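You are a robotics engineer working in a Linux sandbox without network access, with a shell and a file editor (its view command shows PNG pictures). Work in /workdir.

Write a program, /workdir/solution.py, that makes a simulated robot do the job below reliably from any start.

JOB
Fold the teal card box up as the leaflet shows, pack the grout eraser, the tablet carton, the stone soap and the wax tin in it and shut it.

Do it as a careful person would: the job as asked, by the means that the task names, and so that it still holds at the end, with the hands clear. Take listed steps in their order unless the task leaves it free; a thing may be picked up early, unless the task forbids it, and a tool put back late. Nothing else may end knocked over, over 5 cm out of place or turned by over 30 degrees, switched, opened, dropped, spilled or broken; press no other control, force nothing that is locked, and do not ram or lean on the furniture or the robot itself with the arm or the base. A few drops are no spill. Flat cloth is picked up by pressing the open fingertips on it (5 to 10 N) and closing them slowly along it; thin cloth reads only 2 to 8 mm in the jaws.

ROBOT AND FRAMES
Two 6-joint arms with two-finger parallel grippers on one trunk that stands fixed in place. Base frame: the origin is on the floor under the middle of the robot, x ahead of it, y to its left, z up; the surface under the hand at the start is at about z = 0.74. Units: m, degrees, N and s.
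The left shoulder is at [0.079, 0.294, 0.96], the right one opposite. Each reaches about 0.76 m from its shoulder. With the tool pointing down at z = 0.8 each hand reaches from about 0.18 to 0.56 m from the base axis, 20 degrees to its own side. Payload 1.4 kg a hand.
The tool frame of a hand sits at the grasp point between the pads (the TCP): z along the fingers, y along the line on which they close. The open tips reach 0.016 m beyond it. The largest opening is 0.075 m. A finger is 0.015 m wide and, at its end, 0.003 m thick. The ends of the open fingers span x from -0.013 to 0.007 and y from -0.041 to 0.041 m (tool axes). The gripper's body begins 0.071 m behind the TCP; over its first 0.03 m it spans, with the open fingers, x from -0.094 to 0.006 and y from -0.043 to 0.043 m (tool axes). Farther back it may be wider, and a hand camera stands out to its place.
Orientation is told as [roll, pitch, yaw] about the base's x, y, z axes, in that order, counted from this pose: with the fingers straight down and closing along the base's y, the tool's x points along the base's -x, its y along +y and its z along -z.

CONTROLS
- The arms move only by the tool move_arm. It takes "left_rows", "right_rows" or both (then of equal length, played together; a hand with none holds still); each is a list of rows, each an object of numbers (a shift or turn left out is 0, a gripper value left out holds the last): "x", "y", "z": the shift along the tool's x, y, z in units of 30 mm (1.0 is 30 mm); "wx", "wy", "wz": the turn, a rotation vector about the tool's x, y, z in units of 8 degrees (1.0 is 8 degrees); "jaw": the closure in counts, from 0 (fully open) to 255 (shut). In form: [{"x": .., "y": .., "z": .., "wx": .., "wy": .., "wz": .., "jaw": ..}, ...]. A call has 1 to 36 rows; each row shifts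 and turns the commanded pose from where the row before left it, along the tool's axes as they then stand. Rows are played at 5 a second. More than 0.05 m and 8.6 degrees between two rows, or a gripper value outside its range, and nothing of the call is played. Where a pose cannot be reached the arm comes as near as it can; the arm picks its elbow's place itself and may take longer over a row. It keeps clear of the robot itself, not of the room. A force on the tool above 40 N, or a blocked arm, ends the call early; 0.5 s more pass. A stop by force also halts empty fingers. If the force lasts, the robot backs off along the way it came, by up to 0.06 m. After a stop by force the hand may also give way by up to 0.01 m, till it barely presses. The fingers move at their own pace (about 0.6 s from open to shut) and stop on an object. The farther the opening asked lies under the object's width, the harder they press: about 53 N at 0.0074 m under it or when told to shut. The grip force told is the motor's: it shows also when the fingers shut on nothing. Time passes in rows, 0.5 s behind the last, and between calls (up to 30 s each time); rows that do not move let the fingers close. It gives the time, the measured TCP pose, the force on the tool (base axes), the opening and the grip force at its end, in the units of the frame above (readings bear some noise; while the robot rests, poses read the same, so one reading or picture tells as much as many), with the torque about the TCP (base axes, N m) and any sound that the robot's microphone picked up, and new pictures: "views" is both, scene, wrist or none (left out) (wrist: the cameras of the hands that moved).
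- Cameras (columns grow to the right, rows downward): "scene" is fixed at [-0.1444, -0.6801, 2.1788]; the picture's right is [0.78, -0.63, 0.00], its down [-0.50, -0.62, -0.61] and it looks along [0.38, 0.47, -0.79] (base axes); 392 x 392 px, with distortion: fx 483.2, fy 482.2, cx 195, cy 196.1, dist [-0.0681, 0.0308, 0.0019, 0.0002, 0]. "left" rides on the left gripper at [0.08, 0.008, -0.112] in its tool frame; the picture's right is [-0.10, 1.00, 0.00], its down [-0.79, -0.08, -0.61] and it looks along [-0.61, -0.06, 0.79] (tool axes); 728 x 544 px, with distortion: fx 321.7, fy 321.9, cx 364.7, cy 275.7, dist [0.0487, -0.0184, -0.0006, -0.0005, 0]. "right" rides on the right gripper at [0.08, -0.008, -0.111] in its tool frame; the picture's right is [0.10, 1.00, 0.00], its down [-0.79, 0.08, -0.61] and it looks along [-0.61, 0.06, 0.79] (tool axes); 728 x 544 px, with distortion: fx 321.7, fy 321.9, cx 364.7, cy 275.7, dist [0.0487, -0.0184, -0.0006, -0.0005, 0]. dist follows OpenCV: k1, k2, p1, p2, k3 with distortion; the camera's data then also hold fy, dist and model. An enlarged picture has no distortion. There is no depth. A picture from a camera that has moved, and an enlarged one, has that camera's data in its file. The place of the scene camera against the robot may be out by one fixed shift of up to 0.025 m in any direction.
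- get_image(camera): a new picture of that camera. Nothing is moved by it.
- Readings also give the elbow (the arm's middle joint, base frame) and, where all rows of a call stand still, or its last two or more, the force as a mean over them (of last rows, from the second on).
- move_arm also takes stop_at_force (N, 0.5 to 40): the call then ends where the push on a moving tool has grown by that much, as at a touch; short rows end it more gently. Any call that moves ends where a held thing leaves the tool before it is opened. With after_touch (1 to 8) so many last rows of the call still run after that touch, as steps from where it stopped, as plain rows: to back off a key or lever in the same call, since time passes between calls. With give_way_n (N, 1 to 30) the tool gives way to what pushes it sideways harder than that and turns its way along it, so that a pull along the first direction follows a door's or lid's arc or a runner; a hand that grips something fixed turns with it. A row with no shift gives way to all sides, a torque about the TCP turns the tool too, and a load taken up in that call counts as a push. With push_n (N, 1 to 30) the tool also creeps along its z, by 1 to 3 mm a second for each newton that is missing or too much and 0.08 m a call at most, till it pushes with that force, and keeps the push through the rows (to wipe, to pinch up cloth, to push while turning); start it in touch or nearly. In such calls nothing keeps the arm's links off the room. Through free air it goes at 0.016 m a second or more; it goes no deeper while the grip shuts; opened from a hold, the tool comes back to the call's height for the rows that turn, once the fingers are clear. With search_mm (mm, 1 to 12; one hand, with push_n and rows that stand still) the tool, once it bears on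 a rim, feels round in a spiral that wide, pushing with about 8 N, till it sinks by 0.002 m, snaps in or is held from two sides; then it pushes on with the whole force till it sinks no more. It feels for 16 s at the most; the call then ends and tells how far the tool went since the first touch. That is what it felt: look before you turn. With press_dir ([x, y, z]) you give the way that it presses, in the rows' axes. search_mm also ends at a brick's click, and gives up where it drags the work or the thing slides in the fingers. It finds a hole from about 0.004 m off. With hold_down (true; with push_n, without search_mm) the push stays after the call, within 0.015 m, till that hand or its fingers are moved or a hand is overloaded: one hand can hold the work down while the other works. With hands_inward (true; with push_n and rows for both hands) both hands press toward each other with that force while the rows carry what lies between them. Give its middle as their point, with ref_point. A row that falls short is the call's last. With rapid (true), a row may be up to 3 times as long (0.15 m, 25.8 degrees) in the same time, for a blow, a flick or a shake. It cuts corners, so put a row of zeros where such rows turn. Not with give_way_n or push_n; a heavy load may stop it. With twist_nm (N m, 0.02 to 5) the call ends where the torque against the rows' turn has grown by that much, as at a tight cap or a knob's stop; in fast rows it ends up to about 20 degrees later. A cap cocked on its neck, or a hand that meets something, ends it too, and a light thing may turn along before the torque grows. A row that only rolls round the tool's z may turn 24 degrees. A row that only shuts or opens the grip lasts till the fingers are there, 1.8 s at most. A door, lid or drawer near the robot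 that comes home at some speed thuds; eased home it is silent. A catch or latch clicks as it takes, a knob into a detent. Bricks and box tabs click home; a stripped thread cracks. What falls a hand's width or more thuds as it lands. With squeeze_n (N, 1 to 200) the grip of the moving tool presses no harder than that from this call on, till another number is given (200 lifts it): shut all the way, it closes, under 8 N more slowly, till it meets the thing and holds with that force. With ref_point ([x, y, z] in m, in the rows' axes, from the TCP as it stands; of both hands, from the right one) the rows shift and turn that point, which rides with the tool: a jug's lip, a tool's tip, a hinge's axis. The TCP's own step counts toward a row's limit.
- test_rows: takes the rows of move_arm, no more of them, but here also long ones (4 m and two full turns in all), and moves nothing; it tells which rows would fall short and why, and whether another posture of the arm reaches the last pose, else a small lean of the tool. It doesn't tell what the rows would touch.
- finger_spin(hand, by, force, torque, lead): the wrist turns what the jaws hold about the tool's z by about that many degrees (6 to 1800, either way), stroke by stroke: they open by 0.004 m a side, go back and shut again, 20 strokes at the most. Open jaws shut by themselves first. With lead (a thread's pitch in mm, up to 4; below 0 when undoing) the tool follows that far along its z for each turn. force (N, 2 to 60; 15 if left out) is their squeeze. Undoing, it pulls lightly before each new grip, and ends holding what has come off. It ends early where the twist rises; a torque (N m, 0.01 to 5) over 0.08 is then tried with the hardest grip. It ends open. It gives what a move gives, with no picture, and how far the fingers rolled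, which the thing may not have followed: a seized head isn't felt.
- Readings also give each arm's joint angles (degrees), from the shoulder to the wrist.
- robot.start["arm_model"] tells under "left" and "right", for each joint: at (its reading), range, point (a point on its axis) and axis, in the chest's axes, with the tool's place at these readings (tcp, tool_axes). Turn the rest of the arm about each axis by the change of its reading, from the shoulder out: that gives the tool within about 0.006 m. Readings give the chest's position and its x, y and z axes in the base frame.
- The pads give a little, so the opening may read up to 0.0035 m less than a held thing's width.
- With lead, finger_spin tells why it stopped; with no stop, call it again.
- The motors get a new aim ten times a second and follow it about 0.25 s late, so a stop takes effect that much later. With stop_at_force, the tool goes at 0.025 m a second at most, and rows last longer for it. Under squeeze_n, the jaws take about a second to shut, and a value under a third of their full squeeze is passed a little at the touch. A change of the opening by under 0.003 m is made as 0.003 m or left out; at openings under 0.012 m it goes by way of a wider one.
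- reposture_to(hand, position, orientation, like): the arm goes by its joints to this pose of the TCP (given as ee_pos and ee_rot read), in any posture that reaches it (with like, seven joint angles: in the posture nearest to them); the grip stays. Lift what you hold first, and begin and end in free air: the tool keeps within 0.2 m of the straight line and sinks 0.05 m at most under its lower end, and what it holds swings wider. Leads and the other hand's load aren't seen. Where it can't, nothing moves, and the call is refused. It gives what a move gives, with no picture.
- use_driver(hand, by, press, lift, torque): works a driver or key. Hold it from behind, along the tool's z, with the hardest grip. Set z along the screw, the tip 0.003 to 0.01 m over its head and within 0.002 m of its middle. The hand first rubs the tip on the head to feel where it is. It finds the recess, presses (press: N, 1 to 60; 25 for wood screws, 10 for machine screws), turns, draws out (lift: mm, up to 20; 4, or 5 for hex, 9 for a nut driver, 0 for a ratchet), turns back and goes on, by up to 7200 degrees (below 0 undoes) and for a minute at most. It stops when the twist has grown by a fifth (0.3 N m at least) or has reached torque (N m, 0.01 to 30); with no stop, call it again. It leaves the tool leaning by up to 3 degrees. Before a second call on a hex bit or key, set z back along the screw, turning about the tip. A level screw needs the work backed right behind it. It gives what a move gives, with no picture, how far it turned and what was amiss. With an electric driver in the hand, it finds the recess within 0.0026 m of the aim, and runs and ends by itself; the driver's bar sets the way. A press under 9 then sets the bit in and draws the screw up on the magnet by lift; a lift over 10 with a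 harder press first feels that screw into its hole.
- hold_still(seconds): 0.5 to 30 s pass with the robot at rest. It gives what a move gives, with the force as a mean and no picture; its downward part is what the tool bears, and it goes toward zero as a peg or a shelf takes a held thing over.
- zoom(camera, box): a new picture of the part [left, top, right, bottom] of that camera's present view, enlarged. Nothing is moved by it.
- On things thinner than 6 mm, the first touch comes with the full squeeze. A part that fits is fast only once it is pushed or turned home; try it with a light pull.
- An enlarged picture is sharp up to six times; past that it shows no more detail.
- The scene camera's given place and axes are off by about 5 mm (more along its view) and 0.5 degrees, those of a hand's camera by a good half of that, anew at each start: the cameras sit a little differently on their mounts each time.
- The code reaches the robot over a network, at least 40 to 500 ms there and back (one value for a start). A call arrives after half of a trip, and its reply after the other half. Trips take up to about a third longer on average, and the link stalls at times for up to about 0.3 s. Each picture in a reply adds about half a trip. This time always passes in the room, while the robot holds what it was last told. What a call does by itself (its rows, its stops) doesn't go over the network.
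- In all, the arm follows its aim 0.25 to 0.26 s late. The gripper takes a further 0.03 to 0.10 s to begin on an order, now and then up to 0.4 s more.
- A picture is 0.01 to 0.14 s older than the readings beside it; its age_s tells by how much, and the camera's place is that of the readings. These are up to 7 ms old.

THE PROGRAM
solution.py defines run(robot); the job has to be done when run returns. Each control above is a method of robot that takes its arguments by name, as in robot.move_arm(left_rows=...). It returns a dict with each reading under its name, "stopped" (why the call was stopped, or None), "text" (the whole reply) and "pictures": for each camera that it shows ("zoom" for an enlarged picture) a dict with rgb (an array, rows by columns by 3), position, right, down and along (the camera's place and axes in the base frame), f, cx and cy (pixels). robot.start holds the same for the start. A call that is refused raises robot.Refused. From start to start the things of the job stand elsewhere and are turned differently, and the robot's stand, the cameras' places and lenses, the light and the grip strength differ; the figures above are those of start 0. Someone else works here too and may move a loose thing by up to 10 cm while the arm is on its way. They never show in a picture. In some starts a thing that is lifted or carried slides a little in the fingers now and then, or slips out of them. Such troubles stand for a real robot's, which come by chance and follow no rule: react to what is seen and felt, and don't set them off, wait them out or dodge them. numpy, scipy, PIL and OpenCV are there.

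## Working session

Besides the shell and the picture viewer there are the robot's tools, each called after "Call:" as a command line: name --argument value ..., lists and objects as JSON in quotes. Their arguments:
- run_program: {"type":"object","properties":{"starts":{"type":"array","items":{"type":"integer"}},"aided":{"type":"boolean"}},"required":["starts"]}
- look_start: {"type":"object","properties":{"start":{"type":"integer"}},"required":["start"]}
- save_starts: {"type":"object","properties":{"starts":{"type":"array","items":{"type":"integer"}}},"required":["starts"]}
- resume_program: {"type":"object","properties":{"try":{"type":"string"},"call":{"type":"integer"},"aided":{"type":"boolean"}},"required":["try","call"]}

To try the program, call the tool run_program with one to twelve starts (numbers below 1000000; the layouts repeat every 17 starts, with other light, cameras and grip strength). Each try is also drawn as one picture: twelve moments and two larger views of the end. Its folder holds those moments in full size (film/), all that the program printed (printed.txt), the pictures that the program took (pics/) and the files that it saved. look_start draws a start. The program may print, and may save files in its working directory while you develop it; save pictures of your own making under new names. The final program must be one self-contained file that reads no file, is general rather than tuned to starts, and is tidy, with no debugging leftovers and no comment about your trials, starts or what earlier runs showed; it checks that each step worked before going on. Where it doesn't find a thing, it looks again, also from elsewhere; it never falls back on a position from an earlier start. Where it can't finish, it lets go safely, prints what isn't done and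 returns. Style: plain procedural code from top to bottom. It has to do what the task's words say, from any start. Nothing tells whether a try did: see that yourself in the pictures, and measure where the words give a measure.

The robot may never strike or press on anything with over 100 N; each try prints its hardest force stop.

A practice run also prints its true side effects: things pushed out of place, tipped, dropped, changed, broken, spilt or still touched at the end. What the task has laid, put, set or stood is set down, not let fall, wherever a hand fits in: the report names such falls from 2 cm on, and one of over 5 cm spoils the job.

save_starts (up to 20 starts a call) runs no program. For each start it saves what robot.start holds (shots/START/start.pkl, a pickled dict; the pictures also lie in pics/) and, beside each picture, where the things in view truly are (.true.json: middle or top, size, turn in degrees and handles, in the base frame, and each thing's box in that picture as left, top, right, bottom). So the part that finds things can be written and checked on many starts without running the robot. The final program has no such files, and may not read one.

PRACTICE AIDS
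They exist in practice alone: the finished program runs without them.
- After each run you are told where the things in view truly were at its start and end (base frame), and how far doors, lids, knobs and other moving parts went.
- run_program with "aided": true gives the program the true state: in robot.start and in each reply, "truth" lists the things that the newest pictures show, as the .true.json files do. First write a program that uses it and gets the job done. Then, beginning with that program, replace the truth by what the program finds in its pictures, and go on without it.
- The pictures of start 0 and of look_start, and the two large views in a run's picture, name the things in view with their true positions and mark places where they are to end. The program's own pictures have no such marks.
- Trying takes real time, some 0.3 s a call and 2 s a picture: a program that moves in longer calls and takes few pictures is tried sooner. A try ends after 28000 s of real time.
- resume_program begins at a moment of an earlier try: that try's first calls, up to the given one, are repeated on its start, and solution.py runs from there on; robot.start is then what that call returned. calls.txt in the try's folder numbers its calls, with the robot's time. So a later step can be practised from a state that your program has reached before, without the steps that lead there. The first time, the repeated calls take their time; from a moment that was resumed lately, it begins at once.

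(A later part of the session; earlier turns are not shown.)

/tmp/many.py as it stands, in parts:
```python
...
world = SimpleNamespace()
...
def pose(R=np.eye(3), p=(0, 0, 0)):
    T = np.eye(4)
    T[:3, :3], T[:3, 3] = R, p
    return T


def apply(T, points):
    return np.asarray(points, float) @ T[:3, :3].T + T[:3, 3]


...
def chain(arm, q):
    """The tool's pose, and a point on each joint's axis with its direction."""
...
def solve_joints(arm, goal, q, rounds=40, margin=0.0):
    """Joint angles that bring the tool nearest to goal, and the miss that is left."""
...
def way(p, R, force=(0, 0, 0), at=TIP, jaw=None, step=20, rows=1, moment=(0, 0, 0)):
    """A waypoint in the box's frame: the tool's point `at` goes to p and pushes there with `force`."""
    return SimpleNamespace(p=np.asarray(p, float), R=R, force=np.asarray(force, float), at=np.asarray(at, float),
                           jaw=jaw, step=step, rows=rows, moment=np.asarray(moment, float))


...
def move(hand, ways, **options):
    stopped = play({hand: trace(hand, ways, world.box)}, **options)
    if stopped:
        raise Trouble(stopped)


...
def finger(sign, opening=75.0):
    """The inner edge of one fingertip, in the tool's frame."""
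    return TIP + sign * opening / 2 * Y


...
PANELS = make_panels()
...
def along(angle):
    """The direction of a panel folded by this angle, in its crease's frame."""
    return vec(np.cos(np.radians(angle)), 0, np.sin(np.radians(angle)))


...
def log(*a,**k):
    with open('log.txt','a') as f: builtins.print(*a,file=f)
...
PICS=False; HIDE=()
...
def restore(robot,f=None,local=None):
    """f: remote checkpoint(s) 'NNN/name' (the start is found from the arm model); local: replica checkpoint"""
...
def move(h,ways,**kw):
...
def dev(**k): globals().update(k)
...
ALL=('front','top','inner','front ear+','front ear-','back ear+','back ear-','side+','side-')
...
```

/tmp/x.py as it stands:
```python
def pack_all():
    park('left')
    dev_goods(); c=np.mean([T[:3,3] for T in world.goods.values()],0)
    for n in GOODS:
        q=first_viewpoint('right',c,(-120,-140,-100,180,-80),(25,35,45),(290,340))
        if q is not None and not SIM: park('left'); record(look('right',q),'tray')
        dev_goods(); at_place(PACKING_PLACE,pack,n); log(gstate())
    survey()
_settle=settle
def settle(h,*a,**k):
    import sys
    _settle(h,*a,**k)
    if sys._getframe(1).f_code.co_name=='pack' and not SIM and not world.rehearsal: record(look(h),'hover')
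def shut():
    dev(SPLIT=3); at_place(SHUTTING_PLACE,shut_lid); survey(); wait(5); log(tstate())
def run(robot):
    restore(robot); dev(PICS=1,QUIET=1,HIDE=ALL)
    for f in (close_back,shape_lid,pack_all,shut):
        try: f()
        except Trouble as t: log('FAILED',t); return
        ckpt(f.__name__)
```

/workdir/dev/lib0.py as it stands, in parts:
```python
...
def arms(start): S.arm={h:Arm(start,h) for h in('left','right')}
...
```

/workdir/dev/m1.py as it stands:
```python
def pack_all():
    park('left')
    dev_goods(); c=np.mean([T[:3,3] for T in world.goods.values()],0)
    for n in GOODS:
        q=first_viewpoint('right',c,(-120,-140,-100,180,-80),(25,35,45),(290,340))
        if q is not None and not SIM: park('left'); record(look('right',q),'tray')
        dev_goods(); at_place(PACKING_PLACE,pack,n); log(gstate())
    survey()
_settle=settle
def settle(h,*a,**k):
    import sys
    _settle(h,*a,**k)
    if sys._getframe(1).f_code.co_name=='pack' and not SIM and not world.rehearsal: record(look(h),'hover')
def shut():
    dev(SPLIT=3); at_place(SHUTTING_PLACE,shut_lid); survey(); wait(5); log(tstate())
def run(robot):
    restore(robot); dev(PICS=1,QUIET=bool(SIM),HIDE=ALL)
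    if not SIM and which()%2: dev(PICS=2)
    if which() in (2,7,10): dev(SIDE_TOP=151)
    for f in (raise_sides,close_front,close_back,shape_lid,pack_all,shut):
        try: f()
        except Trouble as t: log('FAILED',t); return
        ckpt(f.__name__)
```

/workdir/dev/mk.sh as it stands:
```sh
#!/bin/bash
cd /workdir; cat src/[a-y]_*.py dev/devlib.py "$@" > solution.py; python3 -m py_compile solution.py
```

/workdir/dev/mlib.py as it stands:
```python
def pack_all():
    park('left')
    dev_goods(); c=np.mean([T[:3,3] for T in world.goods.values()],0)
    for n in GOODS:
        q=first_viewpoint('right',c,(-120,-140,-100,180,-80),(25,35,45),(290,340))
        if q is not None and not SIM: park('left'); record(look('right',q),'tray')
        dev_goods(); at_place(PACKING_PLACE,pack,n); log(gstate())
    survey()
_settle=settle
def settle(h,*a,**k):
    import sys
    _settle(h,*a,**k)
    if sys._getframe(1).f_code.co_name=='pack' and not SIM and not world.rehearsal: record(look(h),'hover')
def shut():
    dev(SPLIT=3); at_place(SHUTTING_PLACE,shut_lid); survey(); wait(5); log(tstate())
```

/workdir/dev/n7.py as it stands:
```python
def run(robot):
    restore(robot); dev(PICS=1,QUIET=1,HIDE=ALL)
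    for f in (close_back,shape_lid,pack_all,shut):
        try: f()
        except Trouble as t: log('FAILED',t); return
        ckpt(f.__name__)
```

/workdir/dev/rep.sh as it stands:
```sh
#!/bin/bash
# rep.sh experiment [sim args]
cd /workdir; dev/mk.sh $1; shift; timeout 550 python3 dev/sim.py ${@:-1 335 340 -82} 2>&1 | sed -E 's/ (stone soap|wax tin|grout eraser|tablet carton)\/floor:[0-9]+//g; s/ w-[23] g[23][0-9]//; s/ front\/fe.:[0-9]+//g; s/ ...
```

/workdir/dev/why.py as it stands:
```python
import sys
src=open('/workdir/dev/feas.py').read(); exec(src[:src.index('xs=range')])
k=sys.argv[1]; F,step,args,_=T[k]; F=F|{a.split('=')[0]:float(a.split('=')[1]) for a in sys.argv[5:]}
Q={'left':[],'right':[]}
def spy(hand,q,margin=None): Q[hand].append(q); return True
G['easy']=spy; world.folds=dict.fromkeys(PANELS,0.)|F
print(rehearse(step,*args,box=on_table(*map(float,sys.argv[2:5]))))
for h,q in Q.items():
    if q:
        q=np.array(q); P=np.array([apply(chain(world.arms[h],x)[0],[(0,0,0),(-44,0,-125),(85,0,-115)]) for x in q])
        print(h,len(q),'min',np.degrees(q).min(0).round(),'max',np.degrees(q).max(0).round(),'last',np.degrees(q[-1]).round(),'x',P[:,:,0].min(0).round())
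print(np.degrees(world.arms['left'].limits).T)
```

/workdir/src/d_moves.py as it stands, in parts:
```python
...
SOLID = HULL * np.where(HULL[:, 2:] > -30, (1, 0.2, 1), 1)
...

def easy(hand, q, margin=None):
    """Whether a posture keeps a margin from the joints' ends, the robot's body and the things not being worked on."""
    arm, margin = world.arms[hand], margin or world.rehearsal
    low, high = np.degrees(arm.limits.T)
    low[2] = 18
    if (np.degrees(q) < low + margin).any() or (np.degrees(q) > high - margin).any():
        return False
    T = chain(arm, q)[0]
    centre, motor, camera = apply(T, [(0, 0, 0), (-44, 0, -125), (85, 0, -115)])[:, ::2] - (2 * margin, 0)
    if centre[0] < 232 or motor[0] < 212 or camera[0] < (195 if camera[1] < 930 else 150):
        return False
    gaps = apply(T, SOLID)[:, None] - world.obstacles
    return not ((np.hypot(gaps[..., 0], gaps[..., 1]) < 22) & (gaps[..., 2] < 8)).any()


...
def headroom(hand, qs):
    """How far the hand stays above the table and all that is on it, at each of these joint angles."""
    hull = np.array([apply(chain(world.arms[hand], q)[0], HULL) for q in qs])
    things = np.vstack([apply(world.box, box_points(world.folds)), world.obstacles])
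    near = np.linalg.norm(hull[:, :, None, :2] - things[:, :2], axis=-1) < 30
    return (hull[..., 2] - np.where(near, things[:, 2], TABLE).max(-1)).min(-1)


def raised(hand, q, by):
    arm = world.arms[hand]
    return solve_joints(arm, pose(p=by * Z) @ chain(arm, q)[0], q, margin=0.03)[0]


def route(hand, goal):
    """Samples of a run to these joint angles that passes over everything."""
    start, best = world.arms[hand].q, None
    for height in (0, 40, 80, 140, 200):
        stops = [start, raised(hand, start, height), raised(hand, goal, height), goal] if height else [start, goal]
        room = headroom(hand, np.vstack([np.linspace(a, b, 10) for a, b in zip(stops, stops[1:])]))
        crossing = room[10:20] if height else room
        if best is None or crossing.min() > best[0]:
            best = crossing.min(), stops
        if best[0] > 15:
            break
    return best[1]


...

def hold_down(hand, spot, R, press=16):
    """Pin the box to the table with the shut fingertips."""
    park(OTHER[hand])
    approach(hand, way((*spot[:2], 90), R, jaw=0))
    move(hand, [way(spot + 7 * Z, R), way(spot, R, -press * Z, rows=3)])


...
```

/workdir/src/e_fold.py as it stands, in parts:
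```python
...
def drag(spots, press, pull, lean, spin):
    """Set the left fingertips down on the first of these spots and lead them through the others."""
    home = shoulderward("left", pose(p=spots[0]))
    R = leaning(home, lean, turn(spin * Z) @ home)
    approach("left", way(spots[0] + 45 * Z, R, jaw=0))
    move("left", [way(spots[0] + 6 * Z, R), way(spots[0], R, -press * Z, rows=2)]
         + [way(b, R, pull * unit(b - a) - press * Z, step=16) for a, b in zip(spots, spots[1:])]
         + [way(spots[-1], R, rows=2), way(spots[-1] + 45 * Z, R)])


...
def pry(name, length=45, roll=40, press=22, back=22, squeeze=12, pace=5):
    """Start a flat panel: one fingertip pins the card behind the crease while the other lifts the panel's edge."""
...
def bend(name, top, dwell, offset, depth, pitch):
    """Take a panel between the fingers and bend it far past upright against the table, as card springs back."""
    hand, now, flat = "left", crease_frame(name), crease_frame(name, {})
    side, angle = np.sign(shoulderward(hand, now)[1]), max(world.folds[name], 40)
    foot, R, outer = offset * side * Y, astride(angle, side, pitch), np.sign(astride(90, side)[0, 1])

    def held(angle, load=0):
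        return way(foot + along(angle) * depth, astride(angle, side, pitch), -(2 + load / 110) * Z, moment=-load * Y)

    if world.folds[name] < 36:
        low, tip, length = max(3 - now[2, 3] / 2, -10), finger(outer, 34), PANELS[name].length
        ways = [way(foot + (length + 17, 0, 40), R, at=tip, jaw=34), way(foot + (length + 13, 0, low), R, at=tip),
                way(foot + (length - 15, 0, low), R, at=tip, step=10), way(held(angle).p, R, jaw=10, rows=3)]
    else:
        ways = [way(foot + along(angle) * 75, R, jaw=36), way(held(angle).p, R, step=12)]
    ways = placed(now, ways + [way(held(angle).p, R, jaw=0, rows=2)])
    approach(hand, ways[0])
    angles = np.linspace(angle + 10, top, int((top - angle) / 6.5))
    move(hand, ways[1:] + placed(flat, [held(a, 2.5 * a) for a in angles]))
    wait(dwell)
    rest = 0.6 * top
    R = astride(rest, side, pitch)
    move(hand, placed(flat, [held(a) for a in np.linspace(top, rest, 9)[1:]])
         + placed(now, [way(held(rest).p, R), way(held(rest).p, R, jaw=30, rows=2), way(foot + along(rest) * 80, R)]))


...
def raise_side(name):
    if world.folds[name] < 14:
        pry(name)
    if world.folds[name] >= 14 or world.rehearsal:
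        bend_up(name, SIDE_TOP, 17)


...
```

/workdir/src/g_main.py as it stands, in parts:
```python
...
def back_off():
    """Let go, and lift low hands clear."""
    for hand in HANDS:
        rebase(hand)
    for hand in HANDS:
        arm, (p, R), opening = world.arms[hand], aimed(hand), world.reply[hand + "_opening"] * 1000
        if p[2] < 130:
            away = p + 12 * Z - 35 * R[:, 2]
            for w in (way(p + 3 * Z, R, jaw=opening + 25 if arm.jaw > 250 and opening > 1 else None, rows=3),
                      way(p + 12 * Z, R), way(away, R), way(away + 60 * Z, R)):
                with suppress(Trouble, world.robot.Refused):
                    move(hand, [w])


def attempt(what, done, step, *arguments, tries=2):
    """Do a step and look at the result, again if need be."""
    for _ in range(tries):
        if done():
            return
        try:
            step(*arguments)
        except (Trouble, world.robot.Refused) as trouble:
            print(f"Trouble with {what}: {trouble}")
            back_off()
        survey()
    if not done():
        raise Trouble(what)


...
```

```bash
cd /workdir; grep -n -B4 -A3 "robot's body" runs/039_start7/log.txt | cut -c1-420 | head -30; timeout 100 python3 dev/why.py fe 374 248 -20 'front ear+=-12' 'front ear-=-12'; grep -h -E " pry l" runs/039_*/log.txt | cut -c1-150 | awk 'NR%4==2||NR%4==3||NR%4==0' | head -75
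```

```text
37-  SURVEY [375. 250.] -20 box -1,2,1 z1 t0 be-:-21 fe-:-20 be+:-22 fe+:-22 t 257.4 n 116
38-119 hold_down r [0 -148 3] e[-3 -2 -4] r[0 0 1] F[-1 -5 18] w0 g44 | box 0,0,-0 z1 t0 be-:-21 fe-:-20 be+:-22 fe+:-22 | 
39-121 turn_ear l [69 -29 28] e[0 -1 -2] r[0 0 -1] F[3 -1 3] w2 g60 | box 0,0,-0 z0 t0 be-:-21 fe-:-20 be+:-22 fe+:153 | 
40-123 turn_ear l [49 -64 80] e[1 0 0] r[0 0 0] F[-1 0 -2] w24 g0 | box 0,0,-0 z1 t0 be-:-21 fe-:-20 be+:-22 | 
41:   TEXT left hand out of reach, approached as far as the arm can: row 3 (row 3: the arm would meet the robot's body; short by 0.013 m and 0.0 degrees)
42-125 turn_ear l [-73 -37 28] e[-26 -56 26] r[0 0 -173] F[0 0 1] w34 g0 | box 0,0,-0 z1 t0 be-:-21 fe-:-20 be+:-22 | 
43-PRINT Trouble with the front ears: out of reach
44-126 back_off l [-99 -92 57] e[-1 1 -1] r[0 1 0] F[0 0 -1] w59 g0 | box 0,0,-0 z1 t0 be-:-21 fe-:-20 be+:-22 | 
--
51-132 back_off r [-3 -177 31] e[-1 -6 -8] r[-3 0 0] F[0 2 -2] w0 g45 | box -0,-2,-0 z1 t0 be-:-21 fe-:-20 be+:-22 | 
52-133 back_off r [-3 -177 91] e[0 -2 -7] r[-2 0 0] F[-1 0 -2] w0 g45 | box -0,-2,-0 z1 t0 be-:-21 fe-:-20 be+:-22 | 
53-  SURVEY [374. 248.] -20 box -0,-2,-0 z1 t0 be-:-21 fe-:-20 be+:-22 t 320.8 n 138
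54-141 hold_down r [0 -148 3] e[-2 -5 -5] r[-1 -1 0] F[0 -7 20] w0 g45 | box 0,0,-0 z1 t0 be-:-21 fe-:-20 be+:-22 | 
55:   TEXT left hand out of reach, approached as far as the arm can: row 2 (row 2: the arm would meet the robot's body; short by 0.003 m and 0.0 degrees)
56-143 turn_ear l [-73 -37 28] e[-27 -55 27] r[-1 0 -174] F[-1 0 2] w34 g0 | box 0,0,-0 z1 t0 be-:-21 fe-:-20 be+:-22 | 
57-PRINT Trouble with the front ears: out of reach
58-144 back_off l [-100 -92 58] e[-2 1 -1] r[0 0 0] F[0 0 -1] w59 g0 | box 0,0,-0 z1 t0 be-:-21 fe-:-20 be+:-22 | 
True
left 234 min [   6.   -2.   76.   19.   89. -116.] max [ 42.  50. 150.  62.  91. 102.] last [ 21.   9. 129.  38.  90.   1.] x [249. 216. 201.]
right 13 min [ 46.  30. 125. -42.  71.  75.] max [ 46.  48. 126. -25.  71.  75.] last [ 46.  30. 126. -25.  71.  75.] x [318. 325. 207.]
[[-148.  -88.    2.  -88.    2. -118.]
 [ 173.  118.  175.   88.  178.  118.]]
36 pry l [99 0 1] e[0 -2 -2] r[-1 0 0] F[0 1 16] w69 g8 | box 3,0,-0 z0 t0  | 
37 pry l [61 0 3] e[-4 -2 -10] r[0 2 -1] F[-1 1 16] w46 g0 | box 3,0,-0 z0 t0 side+:19 | 
38 pry l [61 0 48] e[-1 0 0] r[0 0 0] F[-1 0 -1] w75 g0 | box 1,-1,-0 z0 t0 side+:19 | 
51 pry l [-99 0 1] e[0 1 -3] r[0 0 0] F[-1 1 16] w67 g9 | box -2,0,0 z0 t0 be+:-13? fe+:-12? | 
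52 pry l [-63 0 3] e[1 1 -7] r[0 0 0] F[-6 -1 9] w52 g1 | box 1,0,0 z1 t0 side-:57 be+:-13? fe+:-12? | 
53 pry l [-63 0 48] e[1 0 0] r[0 0 0] F[0 0 -1] w75 g0 | box 11,-1,1 z1 t0 side-:26 be+:-13? fe+:-12? | 
47 pry l [99 0 1] e[-2 -2 -1] r[0 0 0] F[0 0 17] w67 g10 | box 2,1,0 z0 t0  | 
48 pry l [63 0 3] e[-4 -2 -6] r[0 1 0] F[-1 2 20] w52 g0 | box 0,1,0 z0 t0 side+:33 | 
49 pry l [63 0 48] e[0 1 0] r[0 0 0] F[-1 -2 0] w75 g0 | box -1,1,-1 z0 t0 side+:26 | 
62 pry l [-99 0 1] e[-3 -2 -1] r[0 0 0] F[0 0 18] w66 g8 | box -1,0,0 z0 t0 be+:-21? fe+:-20? | 
63 pry l [-64 0 3] e[1 -1 -5] r[0 0 1] F[-2 0 19] w53 g4 | box 1,-0,0 z0 t0 side-:60 be+:-21? fe+:-20 | 
64 pry l [-64 0 48] e[1 -2 -1] r[0 0 0] F[1 1 -2] w75 g0 | box 7,-0,1 z0 t0 side-:27 be+:-21? fe+:-20? | 
111 pry l [99 0 1] e[-2 -6 -3] r[-1 0 0] F[0 0 16] w68 g7 | box 2,-0,-0 z0 t0  | 
112 pry l [62 0 3] e[-8 -6 -11] r[-1 2 -1] F[0 0 15] w38 g0 | box 3,0,-0 z0 t0  | 
113 pry l [62 0 48] e[-1 2 1] r[0 0 0] F[0 0 0] w75 g0 | box 0,0,-0 z1 t0  | 
122 pry l [99 0 1] e[0 -5 -3] r[-1 0 1] F[2 1 16] w63 g8 | box 2,-0,-0 z0 t0  | 
123 pry l [67 0 3] e[-6 -5 -9] r[-1 2 -1] F[0 -1 19] w43 g0 | box 2,-0,-0 z0 t0 side+:14 | 
124 pry l [67 0 48] e[-1 1 0] r[0 0 0] F[-1 -1 -1] w74 g0 | box 1,-1,-0 z0 t0 side+:14 | 
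152 pry l [-99 0 1] e[-3 0 -2] r[0 0 0] F[-1 0 16] w58 g10 | box 0,-0,-0 z0 t0 be+:-12? fe+:-11 | 
153 pry l [-72 0 3] e[9 0 -13] r[1 -2 0] F[1 2 19] w23 g0 | box 0,-0,-0 z0 t0 side-:4 be+:-12 fe+:-11 | 
154 pry l [-72 0 48] e[0 2 0] r[0 0 0] F[1 -2 0] w75 g0 | box 2,-1,1 z0 t0 side-:4 be+:-12 fe+:-11? | 
165 pry l [-99 0 1] e[-1 3 -2] r[1 0 0] F[-2 2 17] w66 g11 | box -3,0,-1 z0 t0 side-:5 be+:-12? fe+:-11 | 
166 pry l [-64 0 3] e[-1 2 -8] r[1 0 0] F[-3 1 16] w48 g3 | box 4,1,-0 z0 t0 side-:55 be+:-12? fe+:-11 | 
167 pry l [-64 0 48] e[2 -1 -1] r[0 0 0] F[1 -2 0] w75 g0 | box 13,-0,1 z1 t0 side-:27 be+:-12 fe+:-11? | 
45 pry l [99 0 1] e[1 0 -3] r[0 0 0] F[0 1 17] w69 g10 | box 2,-1,1 z0 t0  | 
46 pry l [61 0 3] e[-9 0 -13] r[1 3 -1] F[0 1 14] w31 g0 | box 3,-1,1 z0 t0 side+:16 | 
47 pry l [61 0 48] e[-1 -1 1] r[0 0 0] F[0 -1 0] w75 g0 | box 1,-1,-0 z1 t0 side+:16 | 
62 pry l [-99 0 1] e[-3 -7 -3] r[-1 0 -1] F[-2 1 17] w60 g10 | box -3,-0,-0 z0 t0 be+:-19? fe+:-19? | 
63 pry l [-70 0 3] e[10 -5 -12] r[-1 -2 1] F[1 1 16] w26 g0 | box -4,-0,-0 z0 t0 side-:2 be+:-19? fe+:-18 | 
64 pry l [-70 0 48] e[0 0 0] r[0 0 0] F[0 2 -1] w75 g0 | box -3,-0,-0 z1 t0 side-:2 be+:-19? fe+:-18? | 
73 pry l [-99 0 1] e[1 -6 -2] r[-1 0 -1] F[0 0 15] w69 g9 | box -3,-0,-0 z0 t0 side-:2 be+:-19? fe+:-18? | 
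74 pry l [-61 0 3] e[0 -6 -7] r[-1 0 1] F[-2 1 14] w52 g3 | box -1,-0,-0 z0 t0 side-:60 be+:-19? fe+:-18 | 
75 pry l [-61 0 48] e[0 -1 1] r[0 0 0] F[0 1 0] w75 g0 | box 6,1,1 z0 t0 side-:27 be+:-19? fe+:-18? | 
75 pry l [99 0 1] e[1 2 -3] r[0 0 0] F[1 3 16] w67 g10 | box 3,-0,1 z0 t0  | 
76 pry l [63 0 3] e[-8 3 -11] r[1 2 -1] F[1 0 16] w41 g0 | box 4,-1,1 z0 t0 side+:4 | 
77 pry l [63 0 48] e[1 -3 -1] r[0 0 0] F[0 0 0] w75 g0 | box 3,-2,-0 z0 t0 side+:4 | 
85 pry l [99 0 1] e[2 -1 -2] r[0 0 1] F[2 0 15] w63 g11 | box 3,-0,-0 z0 t0 side+:4 | 
86 pry l [67 0 3] e[-5 0 -12] r[0 1 -1] F[-1 1 14] w32 g0 | box -2,0,-0 z0 t0 side+:25 | 
87 pry l [67 0 48] e[0 -2 -1] r[0 0 1] F[0 1 -1] w75 g0 | box -4,-0,-1 z0 t0 side+:25 | 
134 pry l [-99 0 1] e[-2 -5 -3] r[-1 0 -1] F[-1 1 16] w62 g11 | box -2,-1,0 z0 t0 be+:-13? fe+:-13? | 
135 pry l [-68 0 3] e[4 -4 -9] r[-1 -1 1] F[-2 1 17] w39 g0 | box 2,-0,1 z0 t0 side-:24 be+:-13? fe+:-13 | 
136 pry l [-68 0 48] e[1 1 1] r[0 0 0] F[1 -1 0] w75 g0 | box 6,-1,1 z0 t0 side-:24 be+:-13? fe+:-13? | 
56 pry l [99 0 1] e[1 2 -1] r[0 0 0] F[1 0 18] w66 g10 | box 3,0,-0 z0 t0  | 
57 pry l [64 0 3] e[-1 0 -7] r[0 0 0] F[-1 4 22] w49 g0 | box 3,0,-0 z0 t0 side+:22 | 
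58 pry l [64 0 48] e[-2 0 -2] r[0 0 0] F[0 0 -1] w75 g0 | box 1,-1,-0 z1 t0 side+:22 | 
73 pry l [-99 0 1] e[-2 -4 0] r[-1 0 0] F[-1 0 20] w63 g8 | box -2,-0,-0 z0 t0 be+:-14? fe+:-13? | 
74 pry l [-67 0 3] e[5 -3 -7] r[-1 -1 1] F[0 2 18] w42 g0 | box -3,1,-0 z0 t0 side-:10 be+:-14? fe+:-13 | 
75 pry l [-67 0 48] e[2 -1 -1] r[0 0 0] F[0 0 -1] w75 g0 | box -2,1,-0 z1 t0 side-:10 be+:-14? fe+:-13? | 
83 pry l [-99 0 1] e[-1 0 0] r[0 0 0] F[0 0 18] w66 g9 | box -2,-0,-0 z0 t0 side-:10 be+:-14? fe+:-13? | 
84 pry l [-64 0 3] e[-2 -1 -8] r[0 1 1] F[-1 3 17] w40 g9 | box 10,-0,-0 z0 t0 side-:54 be+:-14? fe+:-13? | 
85 pry l [-64 0 48] e[1 0 -2] r[0 0 0] F[1 1 -1] w75 g0 | box 15,-2,1 z0 t0 side-:32 be+:-14? fe+:-13? | 
61 pry l [99 0 1] e[-1 -1 -1] r[0 0 0] F[0 0 18] w66 g9 | box 1,-0,0 z0 t0  | 
62 pry l [64 0 3] e[-5 -2 -9] r[0 1 0] F[-1 1 20] w43 g0 | box 0,1,0 z0 t0 side+:16 | 
63 pry l [64 0 48] e[-1 3 1] r[0 0 0] F[-1 -3 0] w75 g0 | box -2,-0,0 z1 t0 side+:16 | 
82 pry l [-99 0 1] e[0 0 -1] r[0 0 0] F[-1 2 17] w68 g8 | box -2,-0,0 z0 t0 be+:-22 fe+:-22 | 
83 pry l [-62 0 3] e[9 2 -12] r[1 -2 2] F[1 -1 16] w32 g0 | box -3,-0,0 z0 t0 side-:4 be+:-22 fe+:-22 | 
84 pry l [-62 0 48] e[1 -1 -2] r[0 0 0] F[1 3 0] w75 g0 | box -1,-2,1 z1 t0 side-:4 be+:-22 fe+:-22 | 
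94 pry l [-99 0 1] e[-1 2 -1] r[0 0 0] F[0 1 17] w68 g8 | box -3,0,-1 z0 t0 side-:5 be+:-22? fe+:-22? | 
95 pry l [-62 0 3] e[-2 2 -8] r[0 1 0] F[-3 0 17] w48 g3 | box 2,0,-0 z0 t0 side-:56 be+:-22? fe+:-22? | 
96 pry l [-62 0 48] e[1 -1 -1] r[0 0 0] F[0 3 -1] w74 g0 | box 17,-2,2 z1 t0 side-:26 be+:-22? fe+:-22? | 
63 pry l [99 0 1] e[0 1 -3] r[0 0 0] F[1 1 16] w66 g12 | box 1,-0,0 z0 t0  | 
64 pry l [64 0 3] e[-1 2 -7] r[1 1 0] F[0 1 20] w50 g0 | box -2,-0,0 z0 t0 side+:24 | 
65 pry l [64 0 48] e[-1 0 -1] r[0 0 0] F[-2 -3 0] w75 g0 | box -6,-2,-1 z1 t0 side+:24 | 
78 pry l [-99 0 1] e[0 1 -2] r[0 0 0] F[-1 3 16] w68 g8 | box -3,-0,0 z0 t0 be+:-14? fe+:-13? | 
79 pry l [-62 0 3] e[3 2 -8] r[1 -1 1] F[0 0 18] w51 g0 | box -2,-0,0 z0 t0 side-:19 be+:-14 fe+:-13? | 
80 pry l [-62 0 48] e[2 -1 0] r[0 0 0] F[0 1 0] w75 g0 | box 1,-3,1 z1 t0 side-:19 be+:-14? fe+:-13? | 
```

```bash
cd /workdir; python3 - <<'E'
import re
def sub(f,a,b):
    s=open(f).read(); assert s.count(a)==1,(f,a,s.count(a)); open(f,'w').write(s.replace(a,b))
D='src/d_moves.py'; E='src/e_fold.py'; G='src/g_main.py'
sub(D,'''def easy(hand, q, margin=None):''','''def body_gap(hand, q):
    """How far the fingers, the gripper's motor and the camera stay ahead of the robot's own body."""
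    centre, motor, camera = apply(chain(world.arms[hand], q)[0], [(0, 0, 0), (-44, 0, -125), (85, 0, -115)])
    return min(centre[0] - 232, motor[0] - 212, camera[0] - (195 if camera[2] < 935 else 150))


def easy(hand, q, margin=None):''')
sub(D,'''    T = chain(arm, q)[0]
    centre, motor, camera = apply(T, [(0, 0, 0), (-44, 0, -125), (85, 0, -115)])[:, ::2] - (2 * margin, 0)
    if centre[0] < 232 or motor[0] < 212 or camera[0] < (195 if camera[1] < 930 else 150):
        return False
    gaps = apply(T, SOLID)[:, None] - world.obstacles
    return not ((np.hypot(gaps[..., 0], gaps[..., 1]) < 22) & (gaps[..., 2] < 8)).any()
''','''    gaps = apply(chain(arm, q)[0], SOLID)[:, None] - world.obstacles
    return body_gap(hand, q) > 2 * margin and not ((np.hypot(gaps[..., 0], gaps[..., 1]) < 22) & (gaps[..., 2] < 8)).any()
''')
sub(D,'''def raised(hand, q, by):
    arm = world.arms[hand]
    return solve_joints(arm, pose(p=by * Z) @ chain(arm, q)[0], q, margin=0.03)[0]
''','''def shifted(hand, q, by):
    arm = world.arms[hand]
    return solve_joints(arm, pose(p=by) @ chain(arm, q)[0], q, margin=0.03)[0]
''')
sub(D,'''    for height in (0, 40, 80, 140, 200):
        stops = [start, raised(hand, start, height), raised(hand, goal, height), goal] if height else [start, goal]
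        room = headroom(hand, np.vstack([np.linspace(a, b, 10) for a, b in zip(stops, stops[1:])]))
        crossing = room[10:20] if height else room
        if best is None or crossing.min() > best[0]:
            best = crossing.min(), stops
        if best[0] > 15:
            break
    return best[1]
''','''    for by in (0 * Z, 40 * Z, 80 * Z, 80 * Z + 40 * X, 140 * Z, 140 * Z + 40 * X, 200 * Z):
        ends = [shifted(hand, q, by) for q in (start, goal)]
        crossing = np.linspace(*ends, 12)
        room = min(headroom(hand, crossing).min(), 15 + min(body_gap(hand, q) for q in crossing))
        if best is None or room > best[0]:
            best = room, [start, *ends, goal] if by.any() else [start, goal]
        if room > 15:
            break
    return best[1]
''')
sub(D,'''def hold_down(hand, spot, R, press=16):''','''def touch_down(spot, R, press):
    """Ways that set the fingertips down gently and then press."""
    return [way(spot + 12 * Z, R), way(spot - 2 * Z, R, step=7), way(spot, R, -press * Z, rows=3)]


def hold_down(hand, spot, R, press=16):''')
sub(D,'''    move(hand, [way(spot + 7 * Z, R), way(spot, R, -press * Z, rows=3)])''','''    move(hand, touch_down(spot, R, press))''')
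sub(E,'''[way(spots[0] + 6 * Z, R), way(spots[0], R, -press * Z, rows=2)]''','''touch_down(spots[0], R, press)''')
sub(E,'''        low, tip, length = max(3 - now[2, 3] / 2, -10), finger(outer, 34), PANELS[name].length
''','''        tip, length = finger(outer, 34), PANELS[name].length
        low = max(3 - now[2, 3] / 2, -10) + 0.25 * length * along(world.folds[name])[2]
''')
sub(E,'''    if world.folds[name] < 14:
        pry(name)
    if world.folds[name] >= 14 or world.rehearsal:''','''    if world.folds[name] < 16:
        pry(name)
    if world.folds[name] >= 16 or world.rehearsal:''')
sub(G,'''            for w in (way(p + 3 * Z, R, jaw=opening + 25 if arm.jaw > 250 and opening > 1 else None, rows=3),''','''            for w in (way(p, R, jaw=opening + 25 if arm.jaw > 250 and opening > 1 else None, rows=3),''')
sub(G,'tries=2):','tries=3):')
E
cat dev/mlib.py dev/n7.py > /tmp/x.py; time dev/rep.sh /tmp/x.py 1 365 140 -9 side+=90 side-=90 fe+=90 fe-=90 front=90 top=90 inner=90 be+=88 be-=88
```

```text
  SURVEY [352. 150.] -82 box 0,2,0  t 13.9 n 6
   NEAR {} 30
  SURVEY [351. 142.] -82 box 8,-2,0 back:36 wing-:29 t 43.1 n 19
CKPT close_back 19 t 43.1 real 4
  SURVEY [305. 301.] -90 box -1,-0,0 back:36 wing-:29 t 54.0 n 24
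  SURVEY [321. 299.] -89 box 1,16,1 back:36 wing-:91 t 92.2 n 29
  SURVEY [334. 300.] -90 box -1,13,-1 back:36 wing-:91 wing+:91 t 130.4 n 34
  SURVEY [343. 141.] -12 box -2,0,-0 back:36 wing-:91 wing+:91 t 142.3 n 39
  SURVEY [350. 137.] -13 box 8,-3,-1 back:36 wing-:91 flap:58 wing+:91 t 157.6 n 44
CKPT shape_lid 44 t 157.6 real 16
  SURVEY [313. 116.] -10 box -2,1,-0 back:36 wing-:91 flap:58 wing+:91 t 168.6 n 50
eraser[ 303. -241.    4.]-175t0 carton[-36.  23.   3.]0t0 soap[ 204. -251.    4.]-175t0 tin[ 296. -170.    4.]95t0
eraser[ 303. -241.    4.]-175t0 carton[-37.  24.   3.]0t0 soap[37. 27.  3.]0t0 tin[ 296. -170.    4.]95t0
eraser[-37. -26.   3.]-0t0 carton[-37.  23.   3.]0t0 soap[37. 27.  3.]0t0 tin[ 296. -170.    4.]95t0
eraser[-37. -27.   3.]-0t0 carton[-37.  22.   3.]0t0 soap[38. 31.  3.]-3t0 tin[ 37. -23.   3.]120t0
  SURVEY [313. 115.] -10 box -0,-1,-0 back:36 wing-:91 flap:58 wing+:91 t 254.0 n 98
CKPT pack_all 98 t 254.0 real 26
  SURVEY [333. 136.] 3 box -2,1,-0 back:36 wing-:91 flap:58 wing+:91 t 263.5 n 103
  SURVEY [334. 135.] 3 box 1,-1,0 back:87 wing-:91 lid:91 flap:85 wing+:91 t 309.2 n 123
box 0,-0,-0 back:87 wing-:91 lid:91 flap:85 wing+:91
CKPT shut 124 t 314.2 real 33
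 sim 314 s real 33 s
real	0m33.908s
user	0m33.688s
sys	0m0.227s
```

```bash
cd /workdir; cat dev/mlib.py > /tmp/x.py; cat >> /tmp/x.py <<'E'
def run(robot):
    restore(robot); dev(PICS=1,QUIET=1,HIDE=ALL)
    for f in (raise_sides,close_front):
        try: f()
        except Trouble as t: log('FAILED',t); return
E
time dev/rep.sh /tmp/x.py 1 380 260 -100;  dev/mk.sh dev/m1.py
```

```text
  SURVEY [379. 263.] -100 box -2,-1,-0 side+:17 t 14.9 n 8
  SURVEY [389. 252.] -102 box 8,11,-1 side+:82 t 47.1 n 13
  SURVEY [387. 246.] -101 box 7,-0,1 side-:12 side+:82 t 59.4 n 20
  SURVEY [383. 225.] -101 box 21,1,-0 side-:40 side+:82 t 71.3 n 27
  SURVEY [382. 224.] -101 box 1,-1,0 side-:83 side+:82 t 102.5 n 32
  SURVEY [399. 250.] -10 box -1,-0,-0 side-:83 side+:82 t 114.0 n 37
   NEAR {} 29
   NEAR {} 34
  SURVEY [409. 281.] -30 box 4,32,-20 side-:83 fe+:83 side+:82 t 192.3 n 52
   NEAR {} 31
  SURVEY [436. 320.] -11 box 4,48,19 fe-:82 side-:83 fe+:83 side+:82 t 238.7 n 63
  SURVEY [444. 353.] 9 box 1,33,20 fe-:83 side-:83 fe+:83 side+:82 t 281.9 n 74
  SURVEY [399. 250.] -10 box -1,-0,0 fe-:83 side-:83 fe+:83 side+:82 t 292.6 n 79
  SURVEY [399. 254.] -10 box -1,3,0 front:41 fe-:83 side-:83 fe+:83 side+:82 t 317.8 n 92
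  SURVEY [364. 140.] -9 box -0,-0,-0 front:41 fe-:83 side-:83 fe+:83 side+:82 t 328.3 n 97
   TEXT click
  SURVEY [365. 141.] -9 box 1,2,0  t 359.0 n 111
 sim 359 s real 50 s
real	0m50.801s
user	0m48.421s
sys	0m0.302s
```

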